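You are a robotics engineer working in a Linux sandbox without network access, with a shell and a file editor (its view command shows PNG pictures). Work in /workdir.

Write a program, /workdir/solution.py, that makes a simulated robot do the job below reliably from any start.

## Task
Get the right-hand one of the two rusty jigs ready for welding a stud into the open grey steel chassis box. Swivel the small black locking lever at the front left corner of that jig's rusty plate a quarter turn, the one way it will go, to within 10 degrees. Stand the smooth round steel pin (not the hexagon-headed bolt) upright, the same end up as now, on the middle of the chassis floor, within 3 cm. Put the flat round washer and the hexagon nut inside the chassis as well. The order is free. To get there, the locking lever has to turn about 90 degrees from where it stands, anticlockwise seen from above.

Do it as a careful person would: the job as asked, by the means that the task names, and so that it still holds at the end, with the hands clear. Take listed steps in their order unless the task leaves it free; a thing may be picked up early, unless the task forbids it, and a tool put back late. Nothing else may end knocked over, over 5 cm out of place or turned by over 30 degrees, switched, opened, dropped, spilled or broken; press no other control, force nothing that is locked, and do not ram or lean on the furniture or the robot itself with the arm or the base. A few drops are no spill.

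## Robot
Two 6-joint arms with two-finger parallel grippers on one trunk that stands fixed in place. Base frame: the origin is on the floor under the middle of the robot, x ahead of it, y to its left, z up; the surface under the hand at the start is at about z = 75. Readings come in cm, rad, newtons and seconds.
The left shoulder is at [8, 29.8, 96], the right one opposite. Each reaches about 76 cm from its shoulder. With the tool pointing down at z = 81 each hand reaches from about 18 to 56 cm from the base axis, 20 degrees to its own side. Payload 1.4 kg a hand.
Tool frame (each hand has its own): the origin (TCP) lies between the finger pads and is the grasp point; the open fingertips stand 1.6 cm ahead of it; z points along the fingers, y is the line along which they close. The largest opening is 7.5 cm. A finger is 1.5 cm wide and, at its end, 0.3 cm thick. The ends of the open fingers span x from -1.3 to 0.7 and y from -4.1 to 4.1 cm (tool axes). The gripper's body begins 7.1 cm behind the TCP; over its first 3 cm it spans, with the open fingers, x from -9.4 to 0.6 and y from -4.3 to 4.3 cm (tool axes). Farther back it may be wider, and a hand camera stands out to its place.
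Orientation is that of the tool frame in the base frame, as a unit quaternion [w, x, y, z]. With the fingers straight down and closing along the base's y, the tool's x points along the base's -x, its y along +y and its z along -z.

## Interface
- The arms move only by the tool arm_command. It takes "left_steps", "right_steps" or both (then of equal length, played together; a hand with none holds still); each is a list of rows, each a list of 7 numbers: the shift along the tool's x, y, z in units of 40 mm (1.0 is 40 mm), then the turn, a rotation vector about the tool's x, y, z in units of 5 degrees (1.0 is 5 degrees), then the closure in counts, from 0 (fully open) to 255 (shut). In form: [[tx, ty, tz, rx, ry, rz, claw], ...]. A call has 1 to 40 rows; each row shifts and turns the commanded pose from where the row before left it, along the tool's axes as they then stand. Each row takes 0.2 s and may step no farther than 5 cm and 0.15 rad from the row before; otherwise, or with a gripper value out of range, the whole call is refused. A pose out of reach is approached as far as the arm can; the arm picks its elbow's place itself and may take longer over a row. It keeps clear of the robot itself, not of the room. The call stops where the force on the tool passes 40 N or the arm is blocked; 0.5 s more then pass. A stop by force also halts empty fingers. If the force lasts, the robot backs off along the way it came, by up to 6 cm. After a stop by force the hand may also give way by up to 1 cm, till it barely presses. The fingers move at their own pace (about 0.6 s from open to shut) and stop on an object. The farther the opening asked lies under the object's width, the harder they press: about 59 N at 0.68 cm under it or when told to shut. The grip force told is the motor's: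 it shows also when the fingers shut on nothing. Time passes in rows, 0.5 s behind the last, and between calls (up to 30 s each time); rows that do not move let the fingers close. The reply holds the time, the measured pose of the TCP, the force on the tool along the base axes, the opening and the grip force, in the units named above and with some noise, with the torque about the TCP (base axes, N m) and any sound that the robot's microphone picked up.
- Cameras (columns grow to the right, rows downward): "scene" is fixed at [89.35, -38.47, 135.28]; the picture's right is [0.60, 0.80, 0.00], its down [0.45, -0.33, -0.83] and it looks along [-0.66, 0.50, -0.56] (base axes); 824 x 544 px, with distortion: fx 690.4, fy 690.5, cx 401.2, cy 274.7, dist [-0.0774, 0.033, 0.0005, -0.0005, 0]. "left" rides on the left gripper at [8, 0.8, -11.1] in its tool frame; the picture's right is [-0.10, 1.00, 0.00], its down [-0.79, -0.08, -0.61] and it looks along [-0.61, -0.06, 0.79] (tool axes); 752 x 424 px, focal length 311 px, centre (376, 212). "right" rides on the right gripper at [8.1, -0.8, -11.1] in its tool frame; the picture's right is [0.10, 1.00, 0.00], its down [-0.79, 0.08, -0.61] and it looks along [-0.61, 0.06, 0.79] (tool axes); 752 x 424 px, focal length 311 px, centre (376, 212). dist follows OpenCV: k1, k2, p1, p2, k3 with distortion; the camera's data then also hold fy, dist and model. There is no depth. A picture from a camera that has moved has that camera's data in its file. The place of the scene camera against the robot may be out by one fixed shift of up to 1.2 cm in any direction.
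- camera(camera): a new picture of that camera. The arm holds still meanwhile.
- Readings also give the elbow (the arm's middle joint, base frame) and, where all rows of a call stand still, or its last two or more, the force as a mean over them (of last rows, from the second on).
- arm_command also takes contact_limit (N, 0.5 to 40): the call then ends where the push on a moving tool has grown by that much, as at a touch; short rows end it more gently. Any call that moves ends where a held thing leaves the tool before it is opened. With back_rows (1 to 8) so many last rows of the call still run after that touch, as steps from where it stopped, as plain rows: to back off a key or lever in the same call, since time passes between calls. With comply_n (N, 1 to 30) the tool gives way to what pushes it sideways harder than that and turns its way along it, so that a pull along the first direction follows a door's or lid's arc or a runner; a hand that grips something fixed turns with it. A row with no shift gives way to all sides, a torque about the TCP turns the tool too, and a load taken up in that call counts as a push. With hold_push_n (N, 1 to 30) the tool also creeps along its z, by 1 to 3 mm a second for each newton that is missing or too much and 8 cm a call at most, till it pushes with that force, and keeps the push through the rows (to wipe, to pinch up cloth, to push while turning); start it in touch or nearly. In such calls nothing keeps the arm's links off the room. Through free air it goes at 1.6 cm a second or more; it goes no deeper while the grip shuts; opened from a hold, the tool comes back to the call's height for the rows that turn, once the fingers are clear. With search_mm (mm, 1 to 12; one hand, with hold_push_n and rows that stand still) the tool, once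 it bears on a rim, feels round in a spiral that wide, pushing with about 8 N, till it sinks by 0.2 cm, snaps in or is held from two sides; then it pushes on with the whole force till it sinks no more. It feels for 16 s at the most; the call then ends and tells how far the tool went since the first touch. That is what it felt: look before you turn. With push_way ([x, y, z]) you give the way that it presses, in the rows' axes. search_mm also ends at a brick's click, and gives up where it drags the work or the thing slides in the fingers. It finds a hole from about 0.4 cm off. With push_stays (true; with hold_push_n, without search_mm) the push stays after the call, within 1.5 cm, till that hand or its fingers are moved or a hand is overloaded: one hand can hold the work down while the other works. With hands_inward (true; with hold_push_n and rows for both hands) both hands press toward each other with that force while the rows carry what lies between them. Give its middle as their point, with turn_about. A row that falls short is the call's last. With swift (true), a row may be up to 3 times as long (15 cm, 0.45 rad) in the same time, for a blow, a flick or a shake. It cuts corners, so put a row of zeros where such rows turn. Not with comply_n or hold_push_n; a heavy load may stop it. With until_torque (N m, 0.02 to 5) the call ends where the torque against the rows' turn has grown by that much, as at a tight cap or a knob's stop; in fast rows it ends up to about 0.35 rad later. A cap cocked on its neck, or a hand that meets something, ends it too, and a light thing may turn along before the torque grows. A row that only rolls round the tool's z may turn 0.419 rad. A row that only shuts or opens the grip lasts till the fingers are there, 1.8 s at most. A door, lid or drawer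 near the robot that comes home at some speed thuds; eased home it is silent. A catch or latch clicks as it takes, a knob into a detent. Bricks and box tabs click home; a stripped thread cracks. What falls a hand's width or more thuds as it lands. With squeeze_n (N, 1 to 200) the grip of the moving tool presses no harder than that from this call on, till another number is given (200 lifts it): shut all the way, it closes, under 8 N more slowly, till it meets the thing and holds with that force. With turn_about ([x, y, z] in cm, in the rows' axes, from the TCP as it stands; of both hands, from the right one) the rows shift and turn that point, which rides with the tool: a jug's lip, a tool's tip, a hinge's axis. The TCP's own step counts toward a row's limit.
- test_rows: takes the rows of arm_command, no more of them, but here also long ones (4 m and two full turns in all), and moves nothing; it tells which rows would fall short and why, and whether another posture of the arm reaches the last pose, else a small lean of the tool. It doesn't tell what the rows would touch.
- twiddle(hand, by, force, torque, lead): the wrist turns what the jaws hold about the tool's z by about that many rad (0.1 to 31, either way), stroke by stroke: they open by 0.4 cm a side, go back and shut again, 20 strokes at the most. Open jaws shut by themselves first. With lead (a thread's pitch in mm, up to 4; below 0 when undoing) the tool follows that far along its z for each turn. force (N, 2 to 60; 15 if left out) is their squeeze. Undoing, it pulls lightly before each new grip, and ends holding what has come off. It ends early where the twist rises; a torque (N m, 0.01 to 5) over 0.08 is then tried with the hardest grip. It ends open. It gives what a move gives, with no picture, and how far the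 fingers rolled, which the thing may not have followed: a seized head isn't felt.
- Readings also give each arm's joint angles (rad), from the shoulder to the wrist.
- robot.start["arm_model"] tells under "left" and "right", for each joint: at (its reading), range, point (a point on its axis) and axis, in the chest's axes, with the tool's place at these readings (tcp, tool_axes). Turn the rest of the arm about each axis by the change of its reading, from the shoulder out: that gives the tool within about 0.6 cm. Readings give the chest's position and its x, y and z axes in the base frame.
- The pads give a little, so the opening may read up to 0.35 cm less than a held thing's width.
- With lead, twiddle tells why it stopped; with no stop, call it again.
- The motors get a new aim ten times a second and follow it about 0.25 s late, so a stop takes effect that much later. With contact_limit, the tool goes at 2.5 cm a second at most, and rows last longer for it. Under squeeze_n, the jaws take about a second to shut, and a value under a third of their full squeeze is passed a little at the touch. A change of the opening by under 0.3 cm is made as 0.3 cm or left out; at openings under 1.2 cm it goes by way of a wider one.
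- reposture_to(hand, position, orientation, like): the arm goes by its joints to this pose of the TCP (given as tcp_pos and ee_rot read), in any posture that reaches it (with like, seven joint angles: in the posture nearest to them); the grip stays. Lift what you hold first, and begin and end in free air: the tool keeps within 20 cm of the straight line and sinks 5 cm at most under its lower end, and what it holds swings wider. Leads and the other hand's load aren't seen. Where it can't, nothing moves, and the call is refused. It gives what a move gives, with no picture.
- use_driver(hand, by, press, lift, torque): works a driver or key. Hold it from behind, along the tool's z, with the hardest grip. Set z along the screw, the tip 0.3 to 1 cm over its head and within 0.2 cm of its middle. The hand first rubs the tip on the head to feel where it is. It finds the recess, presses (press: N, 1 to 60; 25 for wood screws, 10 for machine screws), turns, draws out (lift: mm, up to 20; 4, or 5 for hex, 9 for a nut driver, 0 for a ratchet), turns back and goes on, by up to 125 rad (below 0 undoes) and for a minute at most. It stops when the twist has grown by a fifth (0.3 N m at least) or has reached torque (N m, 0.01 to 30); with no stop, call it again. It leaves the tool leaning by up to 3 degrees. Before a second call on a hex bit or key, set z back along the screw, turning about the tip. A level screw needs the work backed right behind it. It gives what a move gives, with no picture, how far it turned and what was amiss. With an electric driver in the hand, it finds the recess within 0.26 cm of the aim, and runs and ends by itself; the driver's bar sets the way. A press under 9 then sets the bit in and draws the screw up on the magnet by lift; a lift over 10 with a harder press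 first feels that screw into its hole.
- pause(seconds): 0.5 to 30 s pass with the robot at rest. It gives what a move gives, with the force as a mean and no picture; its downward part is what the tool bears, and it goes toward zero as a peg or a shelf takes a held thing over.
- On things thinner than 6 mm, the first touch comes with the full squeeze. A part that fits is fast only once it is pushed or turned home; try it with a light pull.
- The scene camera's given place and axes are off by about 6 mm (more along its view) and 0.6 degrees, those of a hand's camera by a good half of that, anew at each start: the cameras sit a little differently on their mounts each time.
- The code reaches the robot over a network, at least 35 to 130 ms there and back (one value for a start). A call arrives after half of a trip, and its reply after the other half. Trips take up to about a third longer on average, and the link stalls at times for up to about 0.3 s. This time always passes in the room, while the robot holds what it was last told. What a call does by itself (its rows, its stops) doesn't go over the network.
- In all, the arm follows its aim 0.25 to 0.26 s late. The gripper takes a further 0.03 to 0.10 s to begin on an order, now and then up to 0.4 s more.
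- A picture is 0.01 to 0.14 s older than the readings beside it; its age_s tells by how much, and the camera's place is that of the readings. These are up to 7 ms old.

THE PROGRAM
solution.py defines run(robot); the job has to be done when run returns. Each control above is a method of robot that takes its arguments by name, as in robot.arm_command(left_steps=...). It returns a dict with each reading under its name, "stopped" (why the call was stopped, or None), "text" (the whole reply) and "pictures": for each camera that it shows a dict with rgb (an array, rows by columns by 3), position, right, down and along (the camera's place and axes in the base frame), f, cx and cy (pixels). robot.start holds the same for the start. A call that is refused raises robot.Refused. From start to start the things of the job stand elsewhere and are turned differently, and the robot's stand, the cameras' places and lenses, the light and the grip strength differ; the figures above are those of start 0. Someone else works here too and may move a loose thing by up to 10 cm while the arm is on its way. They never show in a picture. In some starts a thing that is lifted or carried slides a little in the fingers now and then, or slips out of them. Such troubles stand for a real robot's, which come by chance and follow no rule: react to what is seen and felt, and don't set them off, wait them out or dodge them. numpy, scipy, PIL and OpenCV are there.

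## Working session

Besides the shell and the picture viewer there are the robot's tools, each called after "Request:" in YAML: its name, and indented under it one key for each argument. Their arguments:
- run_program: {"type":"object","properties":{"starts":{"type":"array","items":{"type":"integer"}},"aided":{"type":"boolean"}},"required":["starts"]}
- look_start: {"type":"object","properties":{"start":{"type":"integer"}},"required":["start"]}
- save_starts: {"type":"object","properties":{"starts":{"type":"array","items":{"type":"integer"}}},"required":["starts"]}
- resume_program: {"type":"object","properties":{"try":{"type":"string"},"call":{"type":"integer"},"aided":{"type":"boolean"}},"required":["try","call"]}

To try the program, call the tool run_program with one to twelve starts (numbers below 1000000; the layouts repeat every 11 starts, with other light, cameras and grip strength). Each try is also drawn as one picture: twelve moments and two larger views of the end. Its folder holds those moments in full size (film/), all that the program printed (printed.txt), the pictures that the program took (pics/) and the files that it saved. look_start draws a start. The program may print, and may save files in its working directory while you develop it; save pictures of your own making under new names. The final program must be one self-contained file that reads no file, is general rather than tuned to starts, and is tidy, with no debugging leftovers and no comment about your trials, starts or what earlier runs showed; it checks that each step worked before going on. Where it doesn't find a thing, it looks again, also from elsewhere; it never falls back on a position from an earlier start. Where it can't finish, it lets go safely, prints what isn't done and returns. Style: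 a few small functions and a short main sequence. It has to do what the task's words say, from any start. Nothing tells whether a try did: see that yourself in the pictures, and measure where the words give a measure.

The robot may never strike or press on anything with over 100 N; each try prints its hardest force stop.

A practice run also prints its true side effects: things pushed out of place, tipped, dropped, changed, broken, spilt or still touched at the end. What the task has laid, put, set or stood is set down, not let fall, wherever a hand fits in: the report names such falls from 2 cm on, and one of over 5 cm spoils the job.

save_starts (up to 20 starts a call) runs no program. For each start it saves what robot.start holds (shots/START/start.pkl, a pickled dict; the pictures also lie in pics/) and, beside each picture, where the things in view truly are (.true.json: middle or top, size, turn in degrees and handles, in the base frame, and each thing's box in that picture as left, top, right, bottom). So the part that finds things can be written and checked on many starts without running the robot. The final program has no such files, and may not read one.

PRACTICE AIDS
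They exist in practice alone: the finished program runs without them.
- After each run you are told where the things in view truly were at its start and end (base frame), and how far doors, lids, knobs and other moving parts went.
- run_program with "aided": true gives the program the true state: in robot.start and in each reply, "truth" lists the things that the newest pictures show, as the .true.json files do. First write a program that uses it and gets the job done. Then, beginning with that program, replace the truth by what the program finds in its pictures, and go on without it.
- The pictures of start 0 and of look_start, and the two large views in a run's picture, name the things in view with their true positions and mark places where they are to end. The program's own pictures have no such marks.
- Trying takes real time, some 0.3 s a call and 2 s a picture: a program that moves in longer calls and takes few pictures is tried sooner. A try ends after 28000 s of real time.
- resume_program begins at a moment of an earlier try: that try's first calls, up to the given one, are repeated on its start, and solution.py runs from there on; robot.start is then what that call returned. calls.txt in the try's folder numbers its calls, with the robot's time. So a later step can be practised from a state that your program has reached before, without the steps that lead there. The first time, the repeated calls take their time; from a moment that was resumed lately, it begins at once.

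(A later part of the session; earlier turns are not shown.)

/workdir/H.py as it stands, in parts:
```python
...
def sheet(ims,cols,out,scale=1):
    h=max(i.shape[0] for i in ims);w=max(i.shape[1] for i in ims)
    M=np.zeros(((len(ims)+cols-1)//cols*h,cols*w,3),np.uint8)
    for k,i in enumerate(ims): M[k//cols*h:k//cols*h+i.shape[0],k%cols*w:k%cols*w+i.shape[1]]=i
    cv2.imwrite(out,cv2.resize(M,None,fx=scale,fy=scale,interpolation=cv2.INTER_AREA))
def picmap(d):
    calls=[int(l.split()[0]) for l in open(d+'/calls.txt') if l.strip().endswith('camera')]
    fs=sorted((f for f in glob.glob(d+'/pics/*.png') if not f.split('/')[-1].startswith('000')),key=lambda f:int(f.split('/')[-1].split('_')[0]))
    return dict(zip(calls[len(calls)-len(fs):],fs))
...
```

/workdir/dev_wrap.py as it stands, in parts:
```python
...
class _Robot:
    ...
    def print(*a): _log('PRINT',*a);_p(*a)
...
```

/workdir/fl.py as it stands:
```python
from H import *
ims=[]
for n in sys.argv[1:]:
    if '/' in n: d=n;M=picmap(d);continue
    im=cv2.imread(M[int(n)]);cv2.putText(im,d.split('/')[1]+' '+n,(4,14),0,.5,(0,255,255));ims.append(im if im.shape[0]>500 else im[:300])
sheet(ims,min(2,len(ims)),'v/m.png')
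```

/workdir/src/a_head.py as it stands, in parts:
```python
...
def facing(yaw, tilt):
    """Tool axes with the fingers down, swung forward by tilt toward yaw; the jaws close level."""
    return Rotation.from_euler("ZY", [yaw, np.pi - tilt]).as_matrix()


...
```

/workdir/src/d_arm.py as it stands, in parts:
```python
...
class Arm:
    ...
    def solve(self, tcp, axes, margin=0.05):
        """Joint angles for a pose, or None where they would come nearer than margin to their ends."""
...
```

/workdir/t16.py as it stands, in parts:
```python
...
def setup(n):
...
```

View /workdir/v/m.png

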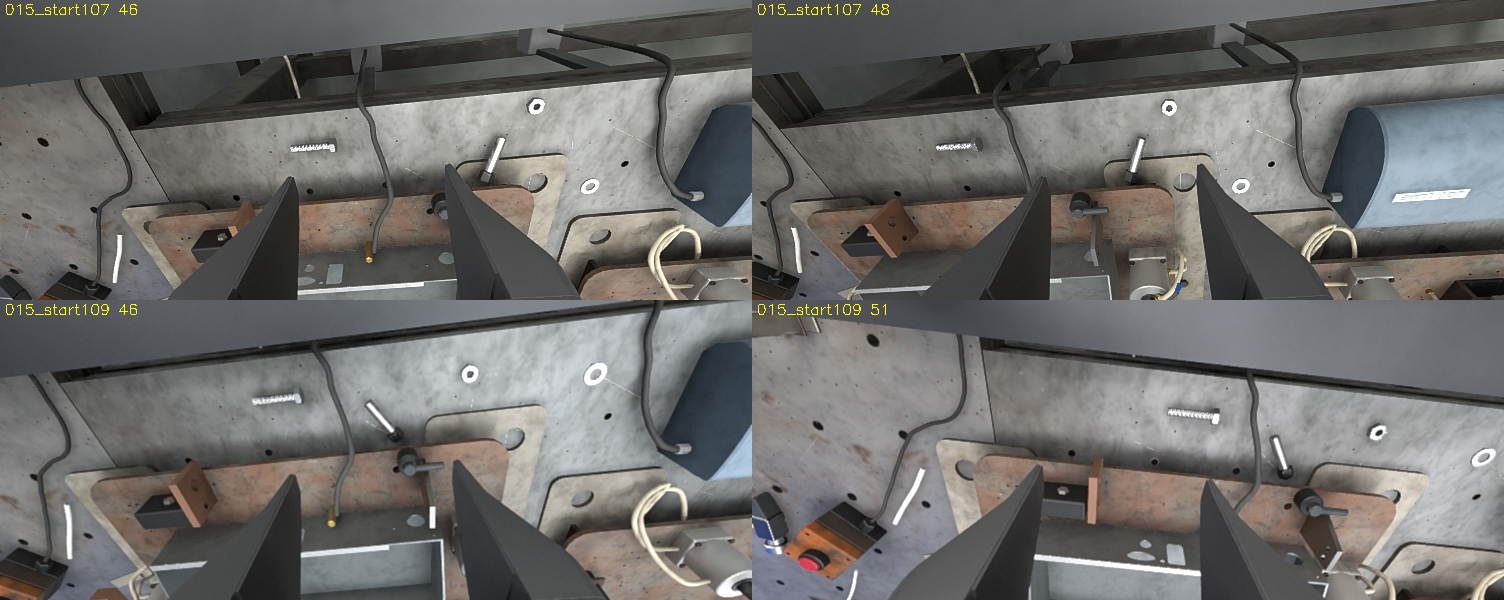

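```bash
cd /workdir && python3 - <<'E'
from H import *
ims=[]
for s,n,c in ((107,46,(492,160)),(107,48,(384,160)),(109,46,(384,120)),(109,51,(528,156)),(107,46,(312,148)),(109,51,(440,114))):
    im=cv2.imread(picmap(f'runs/015_start{s}')[n]);ims.append(cv2.resize(cv2.getRectSubPix(im,(70,70),c),(350,350),interpolation=cv2.INTER_CUBIC))
for s,n,c,w in ((107,55,(470,300),120),(109,55,(385,315),120)):
    im=cv2.imread(picmap(f'runs/015_start{s}')[n]);ims.append(cv2.resize(cv2.getRectSubPix(im,(w,w),c),(350,350),interpolation=cv2.INTER_CUBIC))
sheet(ims,4,'v/a.png')
E
awk '$1>=88' runs/015_start101/log.txt | grep -E "nut|PRINT|sink|grip 0" | grep -v "80.25" | cut -c1-160 | head -70
```

```text
 90 find nut [ 31.41 -10.29  75.     0.26] 0.71 [0.38 0.44 0.72 0.71 0.08 0.28 0.01]
 90 stance left nut [ 31.41 -10.29  75.     0.26] -3.68 [-42.76  40.  ]
 90 stance right nut [ 31.41 -10.29  75.     0.26] -4.15 [-42.17  40.  ]
 95 find nut [ 31.04 -10.07  75.39   0.47] 0.7 
 97 find nut [ 30.77 -10.12  75.19   0.46] 0.65 
104 sink True
105 find nut [29.87 -9.25 75.4   0.32] 0.46 
107 sink True
108 find nut [29.57 -8.54 76.51  0.71] 0.34 
123 sink True
124 find nut [29.69 -8.94 75.36  0.38] 0.46 
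126 sink True
127 find nut [29.05 -9.34 76.24  0.15] 0.37 
128 PRINT the fingers do not get round the nut
151 find nut [ 31.17 -10.51  75.02   0.45] 0.7 [0.52 0.45 0.69 0.71 0.07 0.55 0.01]
151 stance left nut [ 31.17 -10.51  75.02   0.45] -5.58 [-43.15  40.  ]
151 stance right nut [ 31.17 -10.51  75.02   0.45] -4.65 [-47.22  40.  ]
156 find nut [ 30.75 -10.09  75.41   0.45] 0.78 
158 find nut [30.41 -9.78 75.31  0.43] 0.78 
166 sink True
167 find nut [29.78 -9.13 75.37  0.32] 0.45 
174 sink True
175 find nut [29.69 -9.   75.38  0.33] 0.43 
176 grip 0.0 -> 0.0 37.0 [29.13 -8.18 76.47]
177 grip 0.0 -> 0.0 37.4 [29.13 -8.18 76.47]
177 PRINT the fingers missed the nut
181 grip 0.6 -> 0.6 0.0 [29.04 -8.26 76.54]
200 find nut [ 31.15 -10.51  75.03   0.46] 0.71 [0.46 0.5  0.68 0.73 0.07 0.42 0.01]
213 sink True
215 grip 0.0 -> 2.24 24.4 [38.81 30.25 76.51]
216 grip 0.0 -> 2.24 48.9 [38.8  30.24 76.51]
227 sink True
241 sink False
268 stance left nut [ 31.15 -10.51  75.03   0.46] -5.5 [-48.17  40.  ]
268 stance right nut [ 31.15 -10.51  75.03   0.46] -5.45 [-47.2  40. ]
273 find nut [ 30.79 -10.15  75.44   0.44] 0.82 
275 find nut [30.64 -9.99 75.2   0.44] 0.71 
283 sink True
284 find nut [29.82 -9.07 75.36  0.34] 0.52 
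292 sink True
293 find nut [29.74 -9.12 75.36  0.3 ] 0.44 
295 sink True
296 find nut [30.17 -8.23 76.38  0.86] 0.41 
308 sink True
309 find nut [29.51 -8.31 75.35  1.18] 0.43 
310 PRINT the fingers do not get round the nut
333 find nut [ 31.18 -10.68  75.1    0.5 ] 0.69 [0.37 0.03 0.66 0.72 0.08 0.01 0.01]
333 stance left nut [ 31.18 -10.68  75.1    0.5 ] -5.18 [-48.25  40.  ]
333 stance right nut [ 31.18 -10.68  75.1    0.5 ] -6.19 [-47.47  40.  ]
338 find nut [ 29.68 -12.18  74.8    0.2 ] 0.01 
338 PRINT the nut is no longer where it was
348 PRINT Traceback (most recent call last):
```

View /workdir/v/a.png

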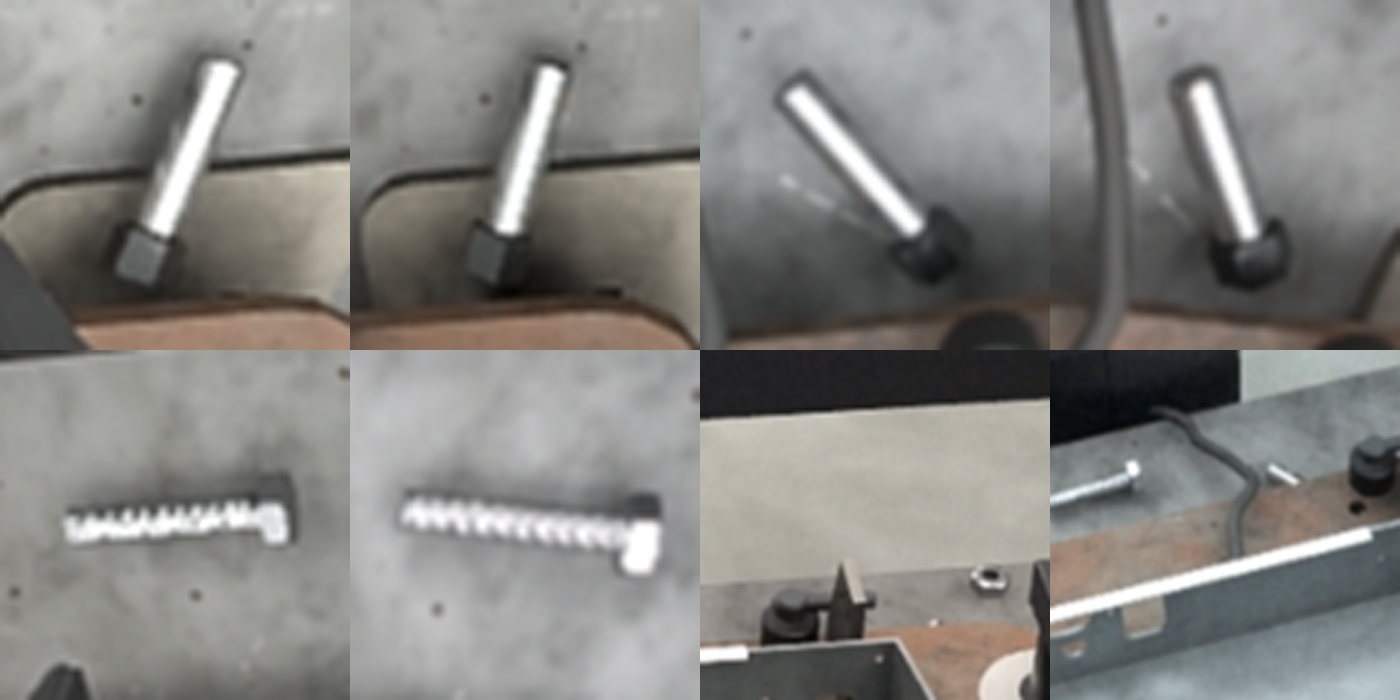

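```bash
cd /workdir && awk '$1>=152 && $1<=177' runs/015_start101/log.txt | cut -c1-160; python3 fl.py runs/015_start101 153 158 167 175
```

```text
153 align [ 0.18 -0.02 -0.12] 0.26
153 look right tcp [30.66 -9.47 94.32] shift [-0.49 -0.1  -0.32] twist [-0.    0.81  2.52]
154 grip 2.9 -> 2.86 0.0 [30.64 -9.51 94.13]
155   steer [30.4  -9.67 85.15] off [-0.03 -0.18  0.09] [-0.  -0.2  0.1] F [-0.2  0.3  1.5]
156 align [ 0. -0. -0.] 0.1
156 look right tcp [30.36 -9.84 85.24] shift [-0.49 -0.1  -0.32] twist [-0.27  0.91  2.35]
156 find nut [ 30.75 -10.09  75.41   0.45] 0.78 
157   steer [29.97 -9.25 79.54] off [ 0.   -0.1  -0.02] [-0.2  0.2  0.2] F [0.9 0.8 1.3]
158 align [ 0. -0. -0.] 0.04
158 look right tcp [29.97 -9.34 79.52] shift [-0.49 -0.1  -0.32] twist [-0.06  0.7   2.66]
158 find nut [30.41 -9.78 75.31  0.43] 0.78 
159   steer [29.63 -8.94 78.29] off [-0.11 -0.04 -0.09] [-0.3 -0.  -0.2] F [ 0.1 -0.4  1.7]
160   steer [29.63 -8.94 77.49] off [ 0.01  0.04 -0.03] [ 0.6 -0.4 -0.2] F [-0.5 -1.1  1.4]
161   steer [29.63 -8.94 77.06] off [-0.16 -0.2  -0.31] [-0.4  0.5  0.2] F [-2.8 -2.5  1.5]
162   steer [29.63 -8.94 76.55] off [0.16 0.26 0.12] [ 0.5 -0.3  0. ] F [-1.2 -2.6  1.8]
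163   steer [29.63 -8.94 76.47] off [0.12 0.27 0.05] [ 0.5 -0.1  0. ] F [1.2 2.4 1.9]
164   steer [29.63 -8.94 76.32] off [0.09 0.23 0.2 ] [ 0.5 -0.1  0. ] F [0.5 0.6 4. ]
165   press [29.69 -8.68 76.51] [-0.4 -0.3  3. ]
166   press [29.72 -8.67 76.5 ] [-1.  -0.1  5.5]
166 sink True
167 look right tcp [29.72 -8.67 76.5 ] shift [-0.49 -0.1  -0.32] twist [-0.13  0.7   2.54]
167 find nut [29.78 -9.13 75.37  0.32] 0.45 
169   steer [29.01 -8.29 76.99] off [0.14 0.21 0.18] [ 0.6 -0.4 -0.2] F [-1.4 -2.6  2.5]
170   steer [29.01 -8.29 76.9 ] off [-0.09  0.   -0.1 ] [0.1 0.  0.3] F [ 0.2 -2.4  1.6]
171   steer [29.01 -8.29 76.61] off [-0.04  0.02 -0.06] [ 0. -0. -0.] F [-1.  -2.1  1.6]
172   steer [29.01 -8.29 76.35] off [-0.05  0.05  0.17] [-0.   0.   0.1] F [-1.1 -3.1  2. ]
173   press [28.97 -8.21 76.51] [-1.1 -3.5  3.7]
174   press [29.01 -8.23 76.51] [-1.8 -2.6  6.9]
174 sink True
175 look right tcp [29.01 -8.23 76.51] shift [-0.49 -0.1  -0.32] twist [0.06 0.67 2.52]
175 find nut [29.69 -9.   75.38  0.33] 0.43 
176 grip 0.0 -> 0.0 37.0 [29.13 -8.18 76.47]
177 grip 0.0 -> 0.0 37.4 [29.13 -8.18 76.47]
177 PRINT the fingers missed the nut
```

View /workdir/v/m.png

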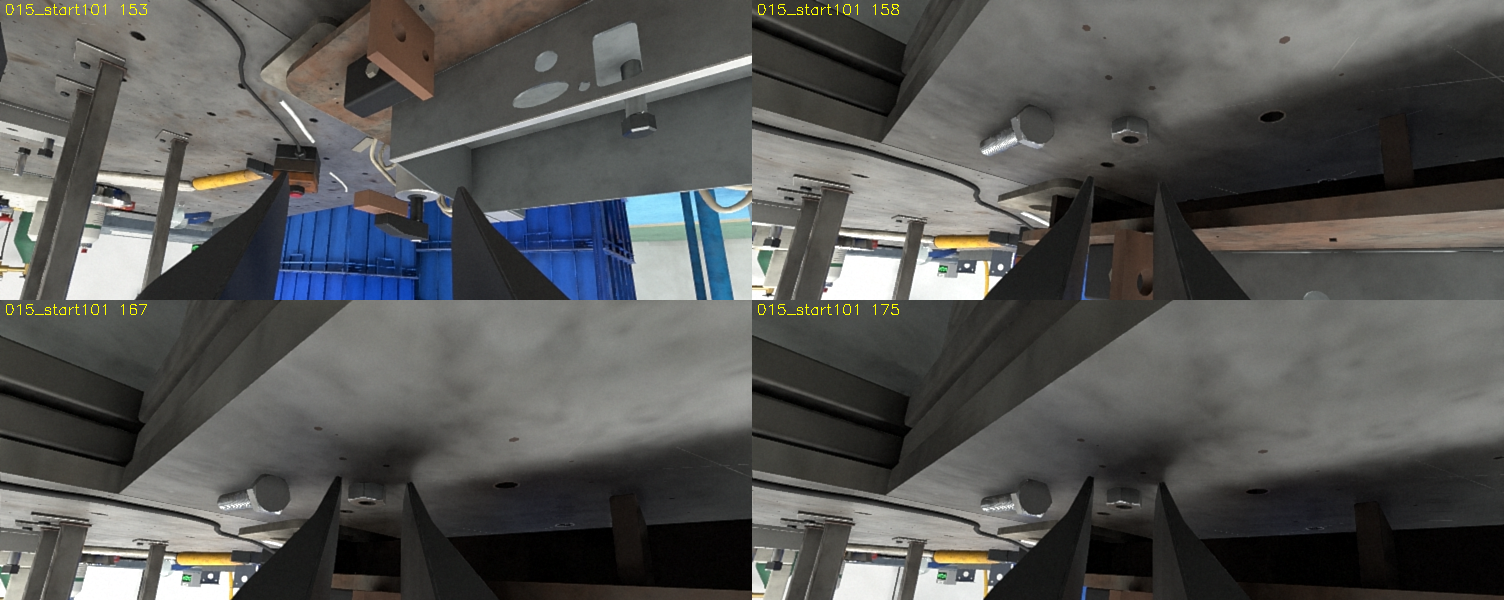

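```bash
cd /workdir && cat > t18.py <<'E'
from t16 import *
arms,b,T=setup(0)
a=arms[0]
for k in a.model: print(k,a.model[k].tolist())
for z,t in ((76.5,-30),(79,-50),(76.5,40),(79,60)):
  print('tilt',t,'z',z)
  for r in (18,22,26,30,36,42,48,54):
    print(r,''.join('#' if a.solve(np.array([6+r,30,z+5*(r>34)]),facing(np.radians(y),np.radians(t)),0.1) is not None else '.' for y in range(-180,180,10)))
E
python3 t18.py; python3 - <<'E'
import cv2
a=cv2.imread('/workdir/runs/015_start101/film/'+sorted(__import__('os').listdir('/workdir/runs/015_start101/film'))[5]);print(a.shape)
E
ls runs/015_start101/film runs/015_start100/film
```

```text
at [0.10036, 0.01169, 0.0, 1.5982, 1.52769, 1.56399, 0.10105]
range [[-2.58309, 3.01942], [-1.53589, 2.05949], [0.0, 0.0], [0.03491, 3.05433], [-1.53589, 1.53589], [0.03491, 3.10669], [-2.05949, 2.05949]]
point [[6.0, 30.0, -4.09], [7.99, 29.8, 0.0], [7.99, 29.8, 0.0], [8.3, 29.77, 26.4], [32.89, 27.29, 31.44], [36.85, 26.89, 24.05], [32.93, 27.26, 20.51]]
axis [[0.0, 0.0, -1.0], [0.1003, 0.995, 0.0], [0.0, 0.0, 0.0], [0.1003, 0.995, 0.0], [0.1003, 0.995, 0.0], [0.995, -0.1003, 0.0041], [-0.0034, 0.0071, 1.0]]
slides [0.0, 0.0, 0.0, 0.0, 0.0, 0.0, 0.0]
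tcp [28.58, 27.17, 7.39]
tool_axes [[-1.0, -0.0006, -0.0034], [-0.0006, 1.0, -0.0071], [0.0034, -0.0071, -1.0]]
tilt -30 z 76.5
18 .....###########################....
22 ....#############################...
26 .....###########################....
30 .....###########################....
36 ......########.........########.....
42 ......######.............######.....
48 ......####.................####.....
54 ......##.....................##.....
tilt -50 z 79
18 ....#############################...
22 ....#############################...
26 ....##########.........##########...
30 .....########...........########....
36 ......#####...............#####.....
42 ......####.................####.....
48 ......###...................###.....
54 ......##.....................##.....
tilt 40 z 76.5
18 ..........####.........####.........
22 ..........#####.......#####.........
26 .........###################........
30 .........###################........
36 .........###################........
42 .........###################........
48 .........###################........
54 ...........###############..........
tilt 60 z 79
18 ............##.........#............
22 ............##.........##...........
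26 ...........####.......####..........
30 ...........#####.....#####..........
36 ..........#################.........
42 ..........#################.........
48 ..........#################.........
54 ...........###############..........
(400, 640, 3)
runs/015_start100/film:
00_0s.png
01_27s.png
02_43s.png
03_74s.png
04_97s.png
05_117s.png
06_146s.png
07_171s.png
08_218s.png
09_276s.png
10_323s.png
11_373s.png

runs/015_start101/film:
00_0s.png
01_28s.png
02_62s.png
03_91s.png
04_137s.png
05_174s.png
06_241s.png
07_292s.png
08_395s.png
09_493s.png
10_628s.png
11_694s.png
```

View /workdir/runs/015_start101/film.png

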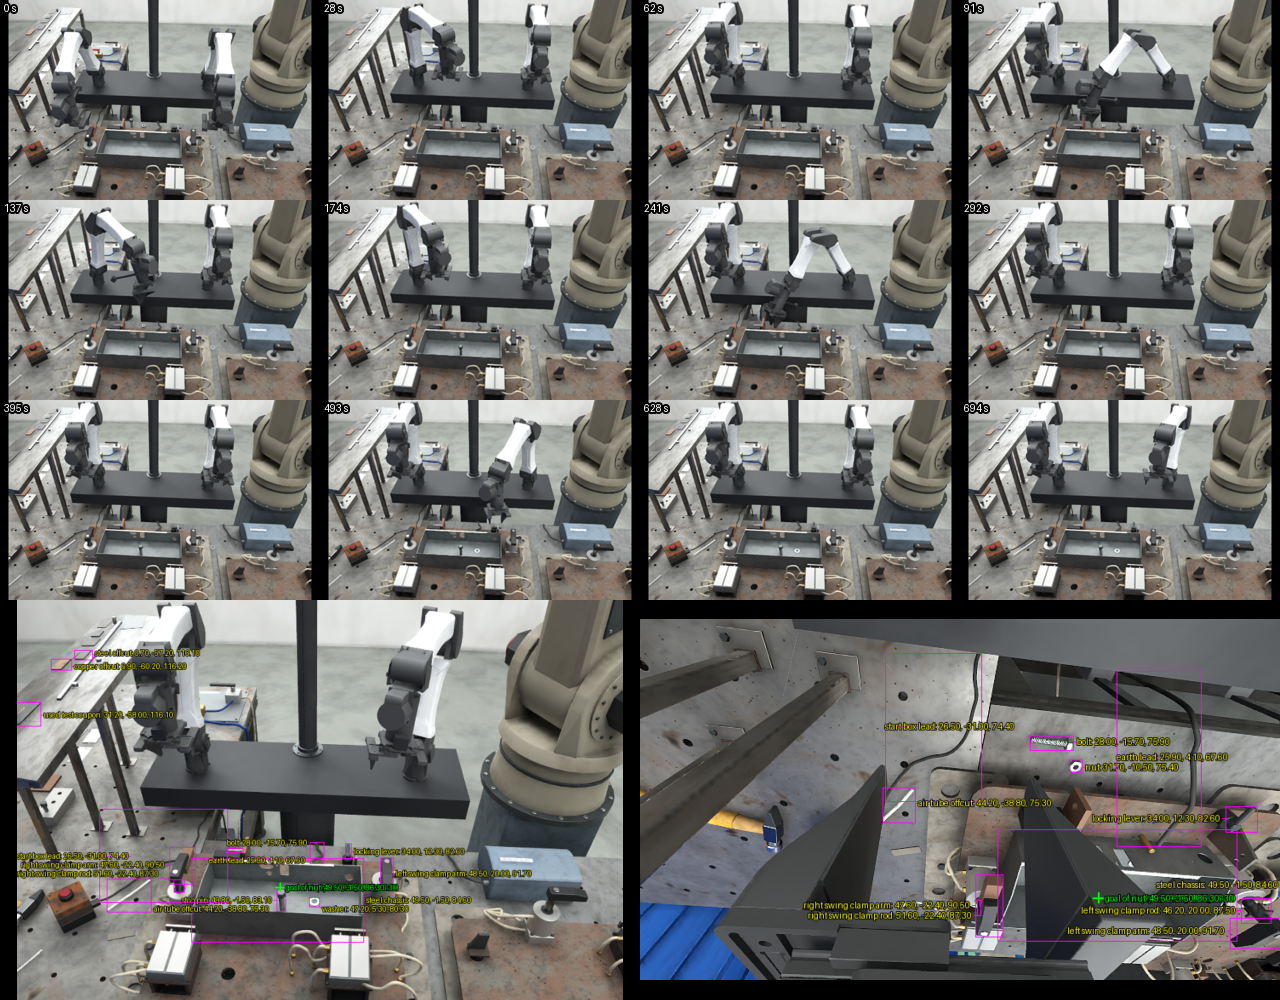

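```bash
cd /workdir && python3 - <<'E'
import re,glob,numpy as np
np.set_printoptions(precision=2,suppress=True,linewidth=200)
R={}
for f in sorted(glob.glob('runs/008_*/log.txt')+glob.glob('runs/015_*/log.txt')):
    al=0;seq=[]
    for l in open(f):
        m=re.search(r'align \[.*\] ([\d.]+)',l)
        if m: al=float(m[1])
        m=re.search(r'find (pin|nut|washer) \[(.*?)\] ([\d.]+) *$',l)
        if m: seq.append((m[1],float(m[2].split()[2]),float(m[3]),al));al=0
        if 'PRINT' in l or 'grip 0.0' in l:
            if seq: R.setdefault(seq[0][0],[]).append(f[5:-8]+' '+' | '.join('%.2f m%.2f a%.2f'%s[1:] for s in seq[:4])+(' FAIL' if 'PRINT' in l else ''))
            seq=[]
for k,v in R.items(): print(k);print('\n'.join(x for x in v if not (x.startswith('008') and 'FAIL' in x)))
E
grep -E "TRUTH (nut|stop|washer|bolt|steel)|PRINT" runs/015_start108/log.txt runs/015_start106/log.txt| cut -c10-150
```

```text
pin
008_start0 74.82 m0.52 a0.48 | 75.18 m0.61 a0.27
008_start10 75.49 m0.95 a0.26 | 75.45 m0.89 a0.20
008_start2 75.55 m0.52 a0.20 | 75.16 m0.65 a0.10
008_start3 75.47 m0.63 a0.51 | 75.16 m0.68 a0.51
008_start4 74.81 m0.69 a0.40 | 75.24 m0.70 a0.29
008_start6 75.63 m0.79 a0.41 | 75.11 m0.68 a0.33
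008_start8 74.89 m0.48 a0.46 | 75.55 m0.61 a0.34
015_start100 75.56 m0.74 a0.23 | 75.31 m0.75 a0.22
015_start101 75.15 m0.69 a0.14 | 75.09 m0.63 a0.14
015_start106 75.12 m0.53 a0.35 | 75.18 m0.59 a0.31
015_start107 75.16 m0.71 a0.38 | 75.31 m0.70 a0.33
015_start108 75.12 m0.22 a0.39 FAIL
015_start108 74.74 m0.16 a0.42 FAIL
015_start108 75.10 m0.22 a0.32 FAIL
015_start108 75.42 m0.75 a0.26 | 75.06 m0.66 a0.31
015_start109 75.58 m0.83 a0.21 | 75.45 m0.88 a0.14
nut
008_start0 75.61 m0.83 a0.41 | 75.59 m0.89 a0.25 | 75.16 m0.78 a0.00 | 75.21 m0.71 a0.00
008_start1 75.42 m0.89 a0.37 | 75.61 m0.86 a0.12 | 74.98 m0.63 a0.00 | 74.98 m0.62 a0.00
008_start2 75.37 m0.87 a0.28 | 75.49 m0.81 a0.05 | 74.90 m0.67 a0.00 | 74.91 m0.62 a0.00
008_start3 75.44 m0.85 a0.24 | 75.52 m0.82 a0.03 | 74.91 m0.64 a0.00 | 74.91 m0.62 a0.00
008_start4 75.59 m0.78 a0.39 | 75.52 m0.84 a0.10 | 74.96 m0.64 a0.00 | 74.96 m0.62 a0.00
008_start6 75.53 m0.87 a0.38 | 75.55 m0.90 a0.22 | 75.05 m0.66 a0.00 | 75.04 m0.63 a0.00
008_start7 75.49 m0.82 a0.25 | 75.46 m0.83 a0.08 | 74.87 m0.49 a0.00 | 74.88 m0.45 a0.00
008_start8 75.17 m0.82 a0.01 | 75.50 m0.73 a0.02 | 74.80 m0.50 a0.00 | 74.76 m0.51 a0.00
015_start100 75.32 m0.87 a0.28 | 75.65 m0.83 a0.04 | 75.06 m0.63 a0.00 | 75.07 m0.67 a0.00
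015_start101 75.34 m0.88 a0.12 | 75.42 m0.25 a0.03 FAIL
015_start101 75.39 m0.70 a0.10 | 75.19 m0.65 a0.04 | 75.40 m0.46 a0.00 | 76.51 m0.34 a0.00 FAIL
015_start101 75.41 m0.78 a0.10 | 75.31 m0.78 a0.04 | 75.37 m0.45 a0.00 | 75.38 m0.43 a0.00
015_start101 75.44 m0.82 a0.12 | 75.20 m0.71 a0.07 | 75.36 m0.52 a0.00 | 75.36 m0.44 a0.00 FAIL
015_start101 74.80 m0.01 a0.02 FAIL
015_start106 75.52 m0.84 a0.24 | 75.53 m0.82 a0.12 | 74.88 m0.53 a0.00 | 74.86 m0.48 a0.00
015_start107 75.44 m0.87 a0.30 | 75.56 m0.84 a0.21 | 74.89 m0.62 a0.00 | 74.88 m0.58 a0.00
015_start108 75.28 m0.86 a0.24 | 75.42 m0.79 a0.01 | 74.99 m0.69 a0.00 | 75.00 m0.62 a0.00
015_start109 75.46 m0.86 a0.30 | 75.92 m0.28 a0.19 FAIL
015_start109 75.42 m0.88 a0.26 FAIL
washer
008_start0 74.76 m1.06 a0.01 | 74.78 m0.98 a0.01 | 74.70 m0.86 a0.00
008_start1 74.49 m0.98 a0.01 | 74.25 m0.70 a0.01 | 74.38 m0.45 a0.00
008_start10 74.72 m0.97 a0.22 | 74.82 m0.83 a0.06 | 74.72 m0.78 a0.00 | 74.75 m0.84 a0.00
008_start2 75.08 m1.01 a0.02 | 75.21 m0.63 a0.02 | 75.05 m0.59 a0.00
008_start3 74.66 m0.95 a0.29 | 74.97 m0.80 a0.07 | 74.93 m0.80 a0.00 | 74.94 m0.74 a0.00
008_start4 74.71 m0.93 a0.33 | 74.80 m0.97 a0.02 | 74.88 m0.85 a0.00 | 74.87 m0.93 a0.00
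008_start6 74.73 m1.02 a0.25 | 74.97 m0.90 a0.04 | 74.74 m0.85 a0.00 | 74.77 m0.86 a0.00
008_start7 74.63 m0.96 a0.29 | 74.91 m0.78 a0.07 | 75.11 m0.81 a0.00
008_start8 74.64 m0.99 a0.24 | 74.79 m1.00 a0.07 | 74.84 m0.84 a0.00
015_start100 74.27 m1.10 a0.01 | 74.33 m0.89 a0.01 | 74.48 m0.61 a0.00 | 74.49 m0.70 a0.00
015_start101 74.85 m1.03 a0.01 | 74.83 m0.67 a0.03 | 74.94 m0.61 a0.00
015_start106 74.75 m1.04 a0.09 | 74.28 m0.26 a0.04 FAIL
015_start106 74.83 m1.07 a0.30 | 74.97 m1.02 a0.01 | 74.94 m0.91 a0.00
015_start107 74.64 m1.01 a0.17 | 74.76 m1.03 a0.05 | 74.79 m0.95 a0.00
015_start108 74.61 m0.91 a0.28 | 74.67 m0.93 a0.03 | 74.82 m0.68 a0.00 | 74.80 m0.63 a0.00
015_start109 74.80 m0.96 a0.07 | 74.99 m0.83 a0.09 | 74.88 m0.74 a0.00
start108/log.txt:  8 TRUTH stop pin {'centre': [20.3, -13.8, 77.9], 'size': [1.9, 1.6, 5.8], 'yaw': 94.0, 'tilt': 0, 'foot_top_z': [75.0, 80.
start108/log.txt:  8 TRUTH nut {'centre': [24.8, 12.0, 75.4], 'size': [1.9, 1.6, 0.8], 'yaw': -18.0, 'tilt': 0, 'foot_top_z': [75.0, 75.8]}
start108/log.txt:  8 TRUTH washer {'centre': [32.5, 25.1, 75.1], 'size': [2.4, 2.4, 0.3], 'yaw': 140.0, 'tilt': 0, 'foot_top_z': [75.0, 75.3]
start108/log.txt:  8 TRUTH steel chassis {'centre': [44.5, -11.5, 84.6], 'size': [33.5, 15.5, 9.2], 'yaw': -90.0, 'tilt': 0, 'foot_top_z': [8
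start108/log.txt:  8 TRUTH bolt {'centre': [23.0, -19.4, 75.9], 'size': [5.8, 2.0, 1.7], 'yaw': -90.0, 'tilt': 0, 'foot_top_z': [75.0, 76.7]}
start108/log.txt: 28 PRINT the pin is no longer where it was
start108/log.txt: 56 PRINT the pin is no longer where it was
start108/log.txt: 84 PRINT the pin is no longer where it was
start108/log.txt:139 TRUTH nut {'centre': [35.2, 1.8, 94.2], 'size': [1.9, 1.6, 0.8], 'yaw': 17.0, 'tilt': 1, 'foot_top_z': [93.8, 94.7]}
start108/log.txt:156 TRUTH nut {'centre': [41.8, -4.1, 80.6], 'size': [1.9, 1.6, 0.8], 'yaw': 62.0, 'tilt': 0, 'foot_top_z': [80.2, 81.0]}
start108/log.txt:183 TRUTH washer {'centre': [35.4, 5.4, 94.0], 'size': [2.4, 2.4, 0.3], 'yaw': 111.0, 'tilt': 0, 'foot_top_z': [93.9, 94.2]}
start108/log.txt:201 TRUTH washer {'centre': [41.9, -0.3, 80.3], 'size': [2.4, 2.4, 0.3], 'yaw': 111.0, 'tilt': 0, 'foot_top_z': [80.2, 80.5]
start108/log.txt:252 TRUTH stop pin {'centre': [36.3, -14.8, 96.0], 'size': [1.9, 1.6, 5.8], 'yaw': 29.0, 'tilt': 3, 'foot_top_z': [93.0, 98.
start108/log.txt:273 TRUTH stop pin {'centre': [44.9, -11.4, 83.1], 'size': [1.9, 1.6, 5.8], 'yaw': 22.0, 'tilt': 0, 'foot_top_z': [80.2, 86.
start108/log.txt:288 PRINT The jig is ready.
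start106/log.txt:  8 TRUTH stop pin {'centre': [32.6, -11.9, 77.9], 'size': [1.9, 1.6, 5.8], 'yaw': 155.0, 'tilt': 0, 'foot_top_z': [75.0, 80
start106/log.txt:  8 TRUTH nut {'centre': [29.5, 5.0, 75.4], 'size': [1.9, 1.6, 0.8], 'yaw': -33.0, 'tilt': 0, 'foot_top_z': [75.0, 75.8]}
start106/log.txt:  8 TRUTH washer {'centre': [26.5, 25.2, 75.1], 'size': [2.4, 2.4, 0.3], 'yaw': 120.0, 'tilt': 0, 'foot_top_z': [75.0, 75.3]
start106/log.txt:  8 TRUTH steel chassis {'centre': [53.1, -4.8, 84.6], 'size': [33.5, 15.5, 9.2], 'yaw': -72.0, 'tilt': 0, 'foot_top_z': [80
start106/log.txt:  8 TRUTH bolt {'centre': [28.0, -13.2, 75.9], 'size': [5.8, 2.0, 1.7], 'yaw': -90.0, 'tilt': 0, 'foot_top_z': [75.0, 76.7]}
start106/log.txt: 40 TRUTH stop pin {'centre': [45.3, -8.9, 96.0], 'size': [1.9, 1.6, 5.8], 'yaw': -171.0, 'tilt': 1, 'foot_top_z': [93.1, 99
start106/log.txt: 56 TRUTH stop pin {'centre': [53.6, -4.6, 83.1], 'size': [1.9, 1.6, 5.8], 'yaw': -171.0, 'tilt': 0, 'foot_top_z': [80.2, 86
start106/log.txt: 88 TRUTH nut {'centre': [44.6, -15.7, 94.0], 'size': [1.9, 1.6, 0.8], 'yaw': -159.0, 'tilt': 4, 'foot_top_z': [93.6, 94.5]}
start106/log.txt:102 TRUTH nut {'centre': [53.0, -12.6, 80.6], 'size': [1.9, 1.6, 0.8], 'yaw': -160.0, 'tilt': 0, 'foot_top_z': [80.2, 81.0]}
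start106/log.txt:107 TRUTH washer {'centre': [26.6, 15.6, 75.1], 'size': [2.4, 2.4, 0.3], 'yaw': 130.0, 'tilt': 0, 'foot_top_z': [75.0, 75.3]
start106/log.txt:107 PRINT the washer is no longer where it was
start106/log.txt:150 TRUTH washer {'centre': [41.5, 6.1, 93.9], 'size': [2.4, 2.4, 0.3], 'yaw': -173.0, 'tilt': 5, 'foot_top_z': [93.6, 94.1]
start106/log.txt:164 TRUTH washer {'centre': [48.8, 1.0, 80.3], 'size': [2.4, 2.4, 0.3], 'yaw': -122.0, 'tilt': 0, 'foot_top_z': [80.2, 80.5]
start106/log.txt:222 PRINT The jig is ready.
```

```bash
cd /workdir && awk '$1>=23 && $1<=28 || $1>=51 && $1<=56 || $1>=79 && $1<=84' runs/015_start108/log.txt | grep -E "pin|look|steer" | grep -v 80.25| cut -c1-160; grep -E "find pin|stance.*pin" runs/015_start108/log.txt | grep -v 80.25| tail -6;  python3 fl.py runs/015_start108 28 56 84 $(grep -E "find pin" runs/015_start108/log.txt | tail -3 | head -1 | awk '{print $1}')
```

```text
 23 find pin [ 20.28 -13.91  74.97   0.6 ] 0.68 [0.48 0.3  0.45 0.78 0.58 0.01 0.01]
 23 stance left pin [ 20.28 -13.91  74.97   0.6 ] -3.34 [-121.98   40.  ]
 23 stance right pin [ 20.28 -13.91  74.97   0.6 ] -1.45 [-1.63  5.  ]
 25 look right tcp [ 19.7  -13.97  94.32] shift [-0.17 -0.19 -0.15] twist [-0.45  0.11  2.58]
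 27   steer [ 19.89 -13.9   85.73] off [0.05 0.06 0.13] [ 0.2 -0.4 -0. ] F [ 0.1 -0.7  1.4]
 28 look right tcp [ 19.98 -13.93  85.83] shift [-0.13 -0.28 -0.18] twist [-0.54  0.19  2.47]
 28 find pin [ 20.24 -13.93  75.12   0.7 ] 0.22 
 28 PRINT the pin is no longer where it was
 51 find pin [ 20.36 -13.97  74.99   0.6 ] 0.72 [0.43 0.51 0.65 0.8  0.56 0.01 0.01]
 51 stance left pin [ 20.36 -13.97  74.99   0.6 ] -3.31 [-121.91   40.  ]
 51 stance right pin [ 20.36 -13.97  74.99   0.6 ] -2.33 [13.11  5.  ]
 53 look right tcp [ 19.8  -14.12  94.29] shift [-0.07 -0.25 -0.23] twist [-0.6   0.04  2.64]
 55   steer [ 19.98 -14.06  85.75] off [-0.21 -0.07 -0.04] [ 0.  -0.1  0.3] F [0.1 0.2 2.4]
 56 look right tcp [ 19.75 -14.18  85.79] shift [-0.09 -0.3  -0.16] twist [-0.42  0.14  2.63]
 56 find pin [ 20.96 -13.62  74.74   0.5 ] 0.16 
 56 PRINT the pin is no longer where it was
 79 find pin [ 20.42 -14.12  74.92   0.58] 0.68 [0.46 0.47 0.52 0.8  0.56 0.01 0.01]
 79 stance left pin [ 20.42 -14.12  74.92   0.58] -3.45 [-116.89   40.  ]
 79 stance right pin [ 20.42 -14.12  74.92   0.58] -2.58 [-17.29   5.  ]
 81 look right tcp [ 19.94 -14.11  94.22] shift [ 0.02 -0.31 -0.2 ] twist [-0.23  0.03  2.64]
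 83   steer [ 20.05 -14.01  85.68] off [-0.1  -0.11 -0.02] [-0.1  0.2 -0.2] F [-0.2  0.7  1. ]
 84 look right tcp [ 20.1  -14.14  85.62] shift [ 0.18 -0.33 -0.24] twist [-0.33  0.3   2.42]
 84 find pin [ 22.18 -13.2   75.1    0.18] 0.22 
 84 PRINT the pin is no longer where it was
107 find pin [ 20.64 -14.15  74.94   0.62] 0.66 [0.48 0.06 0.54 0.74 0.58 0.01 0.01]
235 stance left pin [ 20.64 -14.15  74.94   0.62] -3.29 [-106.65   40.  ]
235 stance right pin [ 20.64 -14.15  74.94   0.62] -2.62 [102.24  40.  ]
240 find pin [ 20.64 -15.1   75.42   0.56] 0.75 
242 find pin [ 20.55 -14.3   75.06   0.56] 0.66 
288 find pin [ 45.12 -11.74  80.18   0.4 ] 0.73 [0.01 0.32 0.52 0.76 0.7  0.46 0.61]
```

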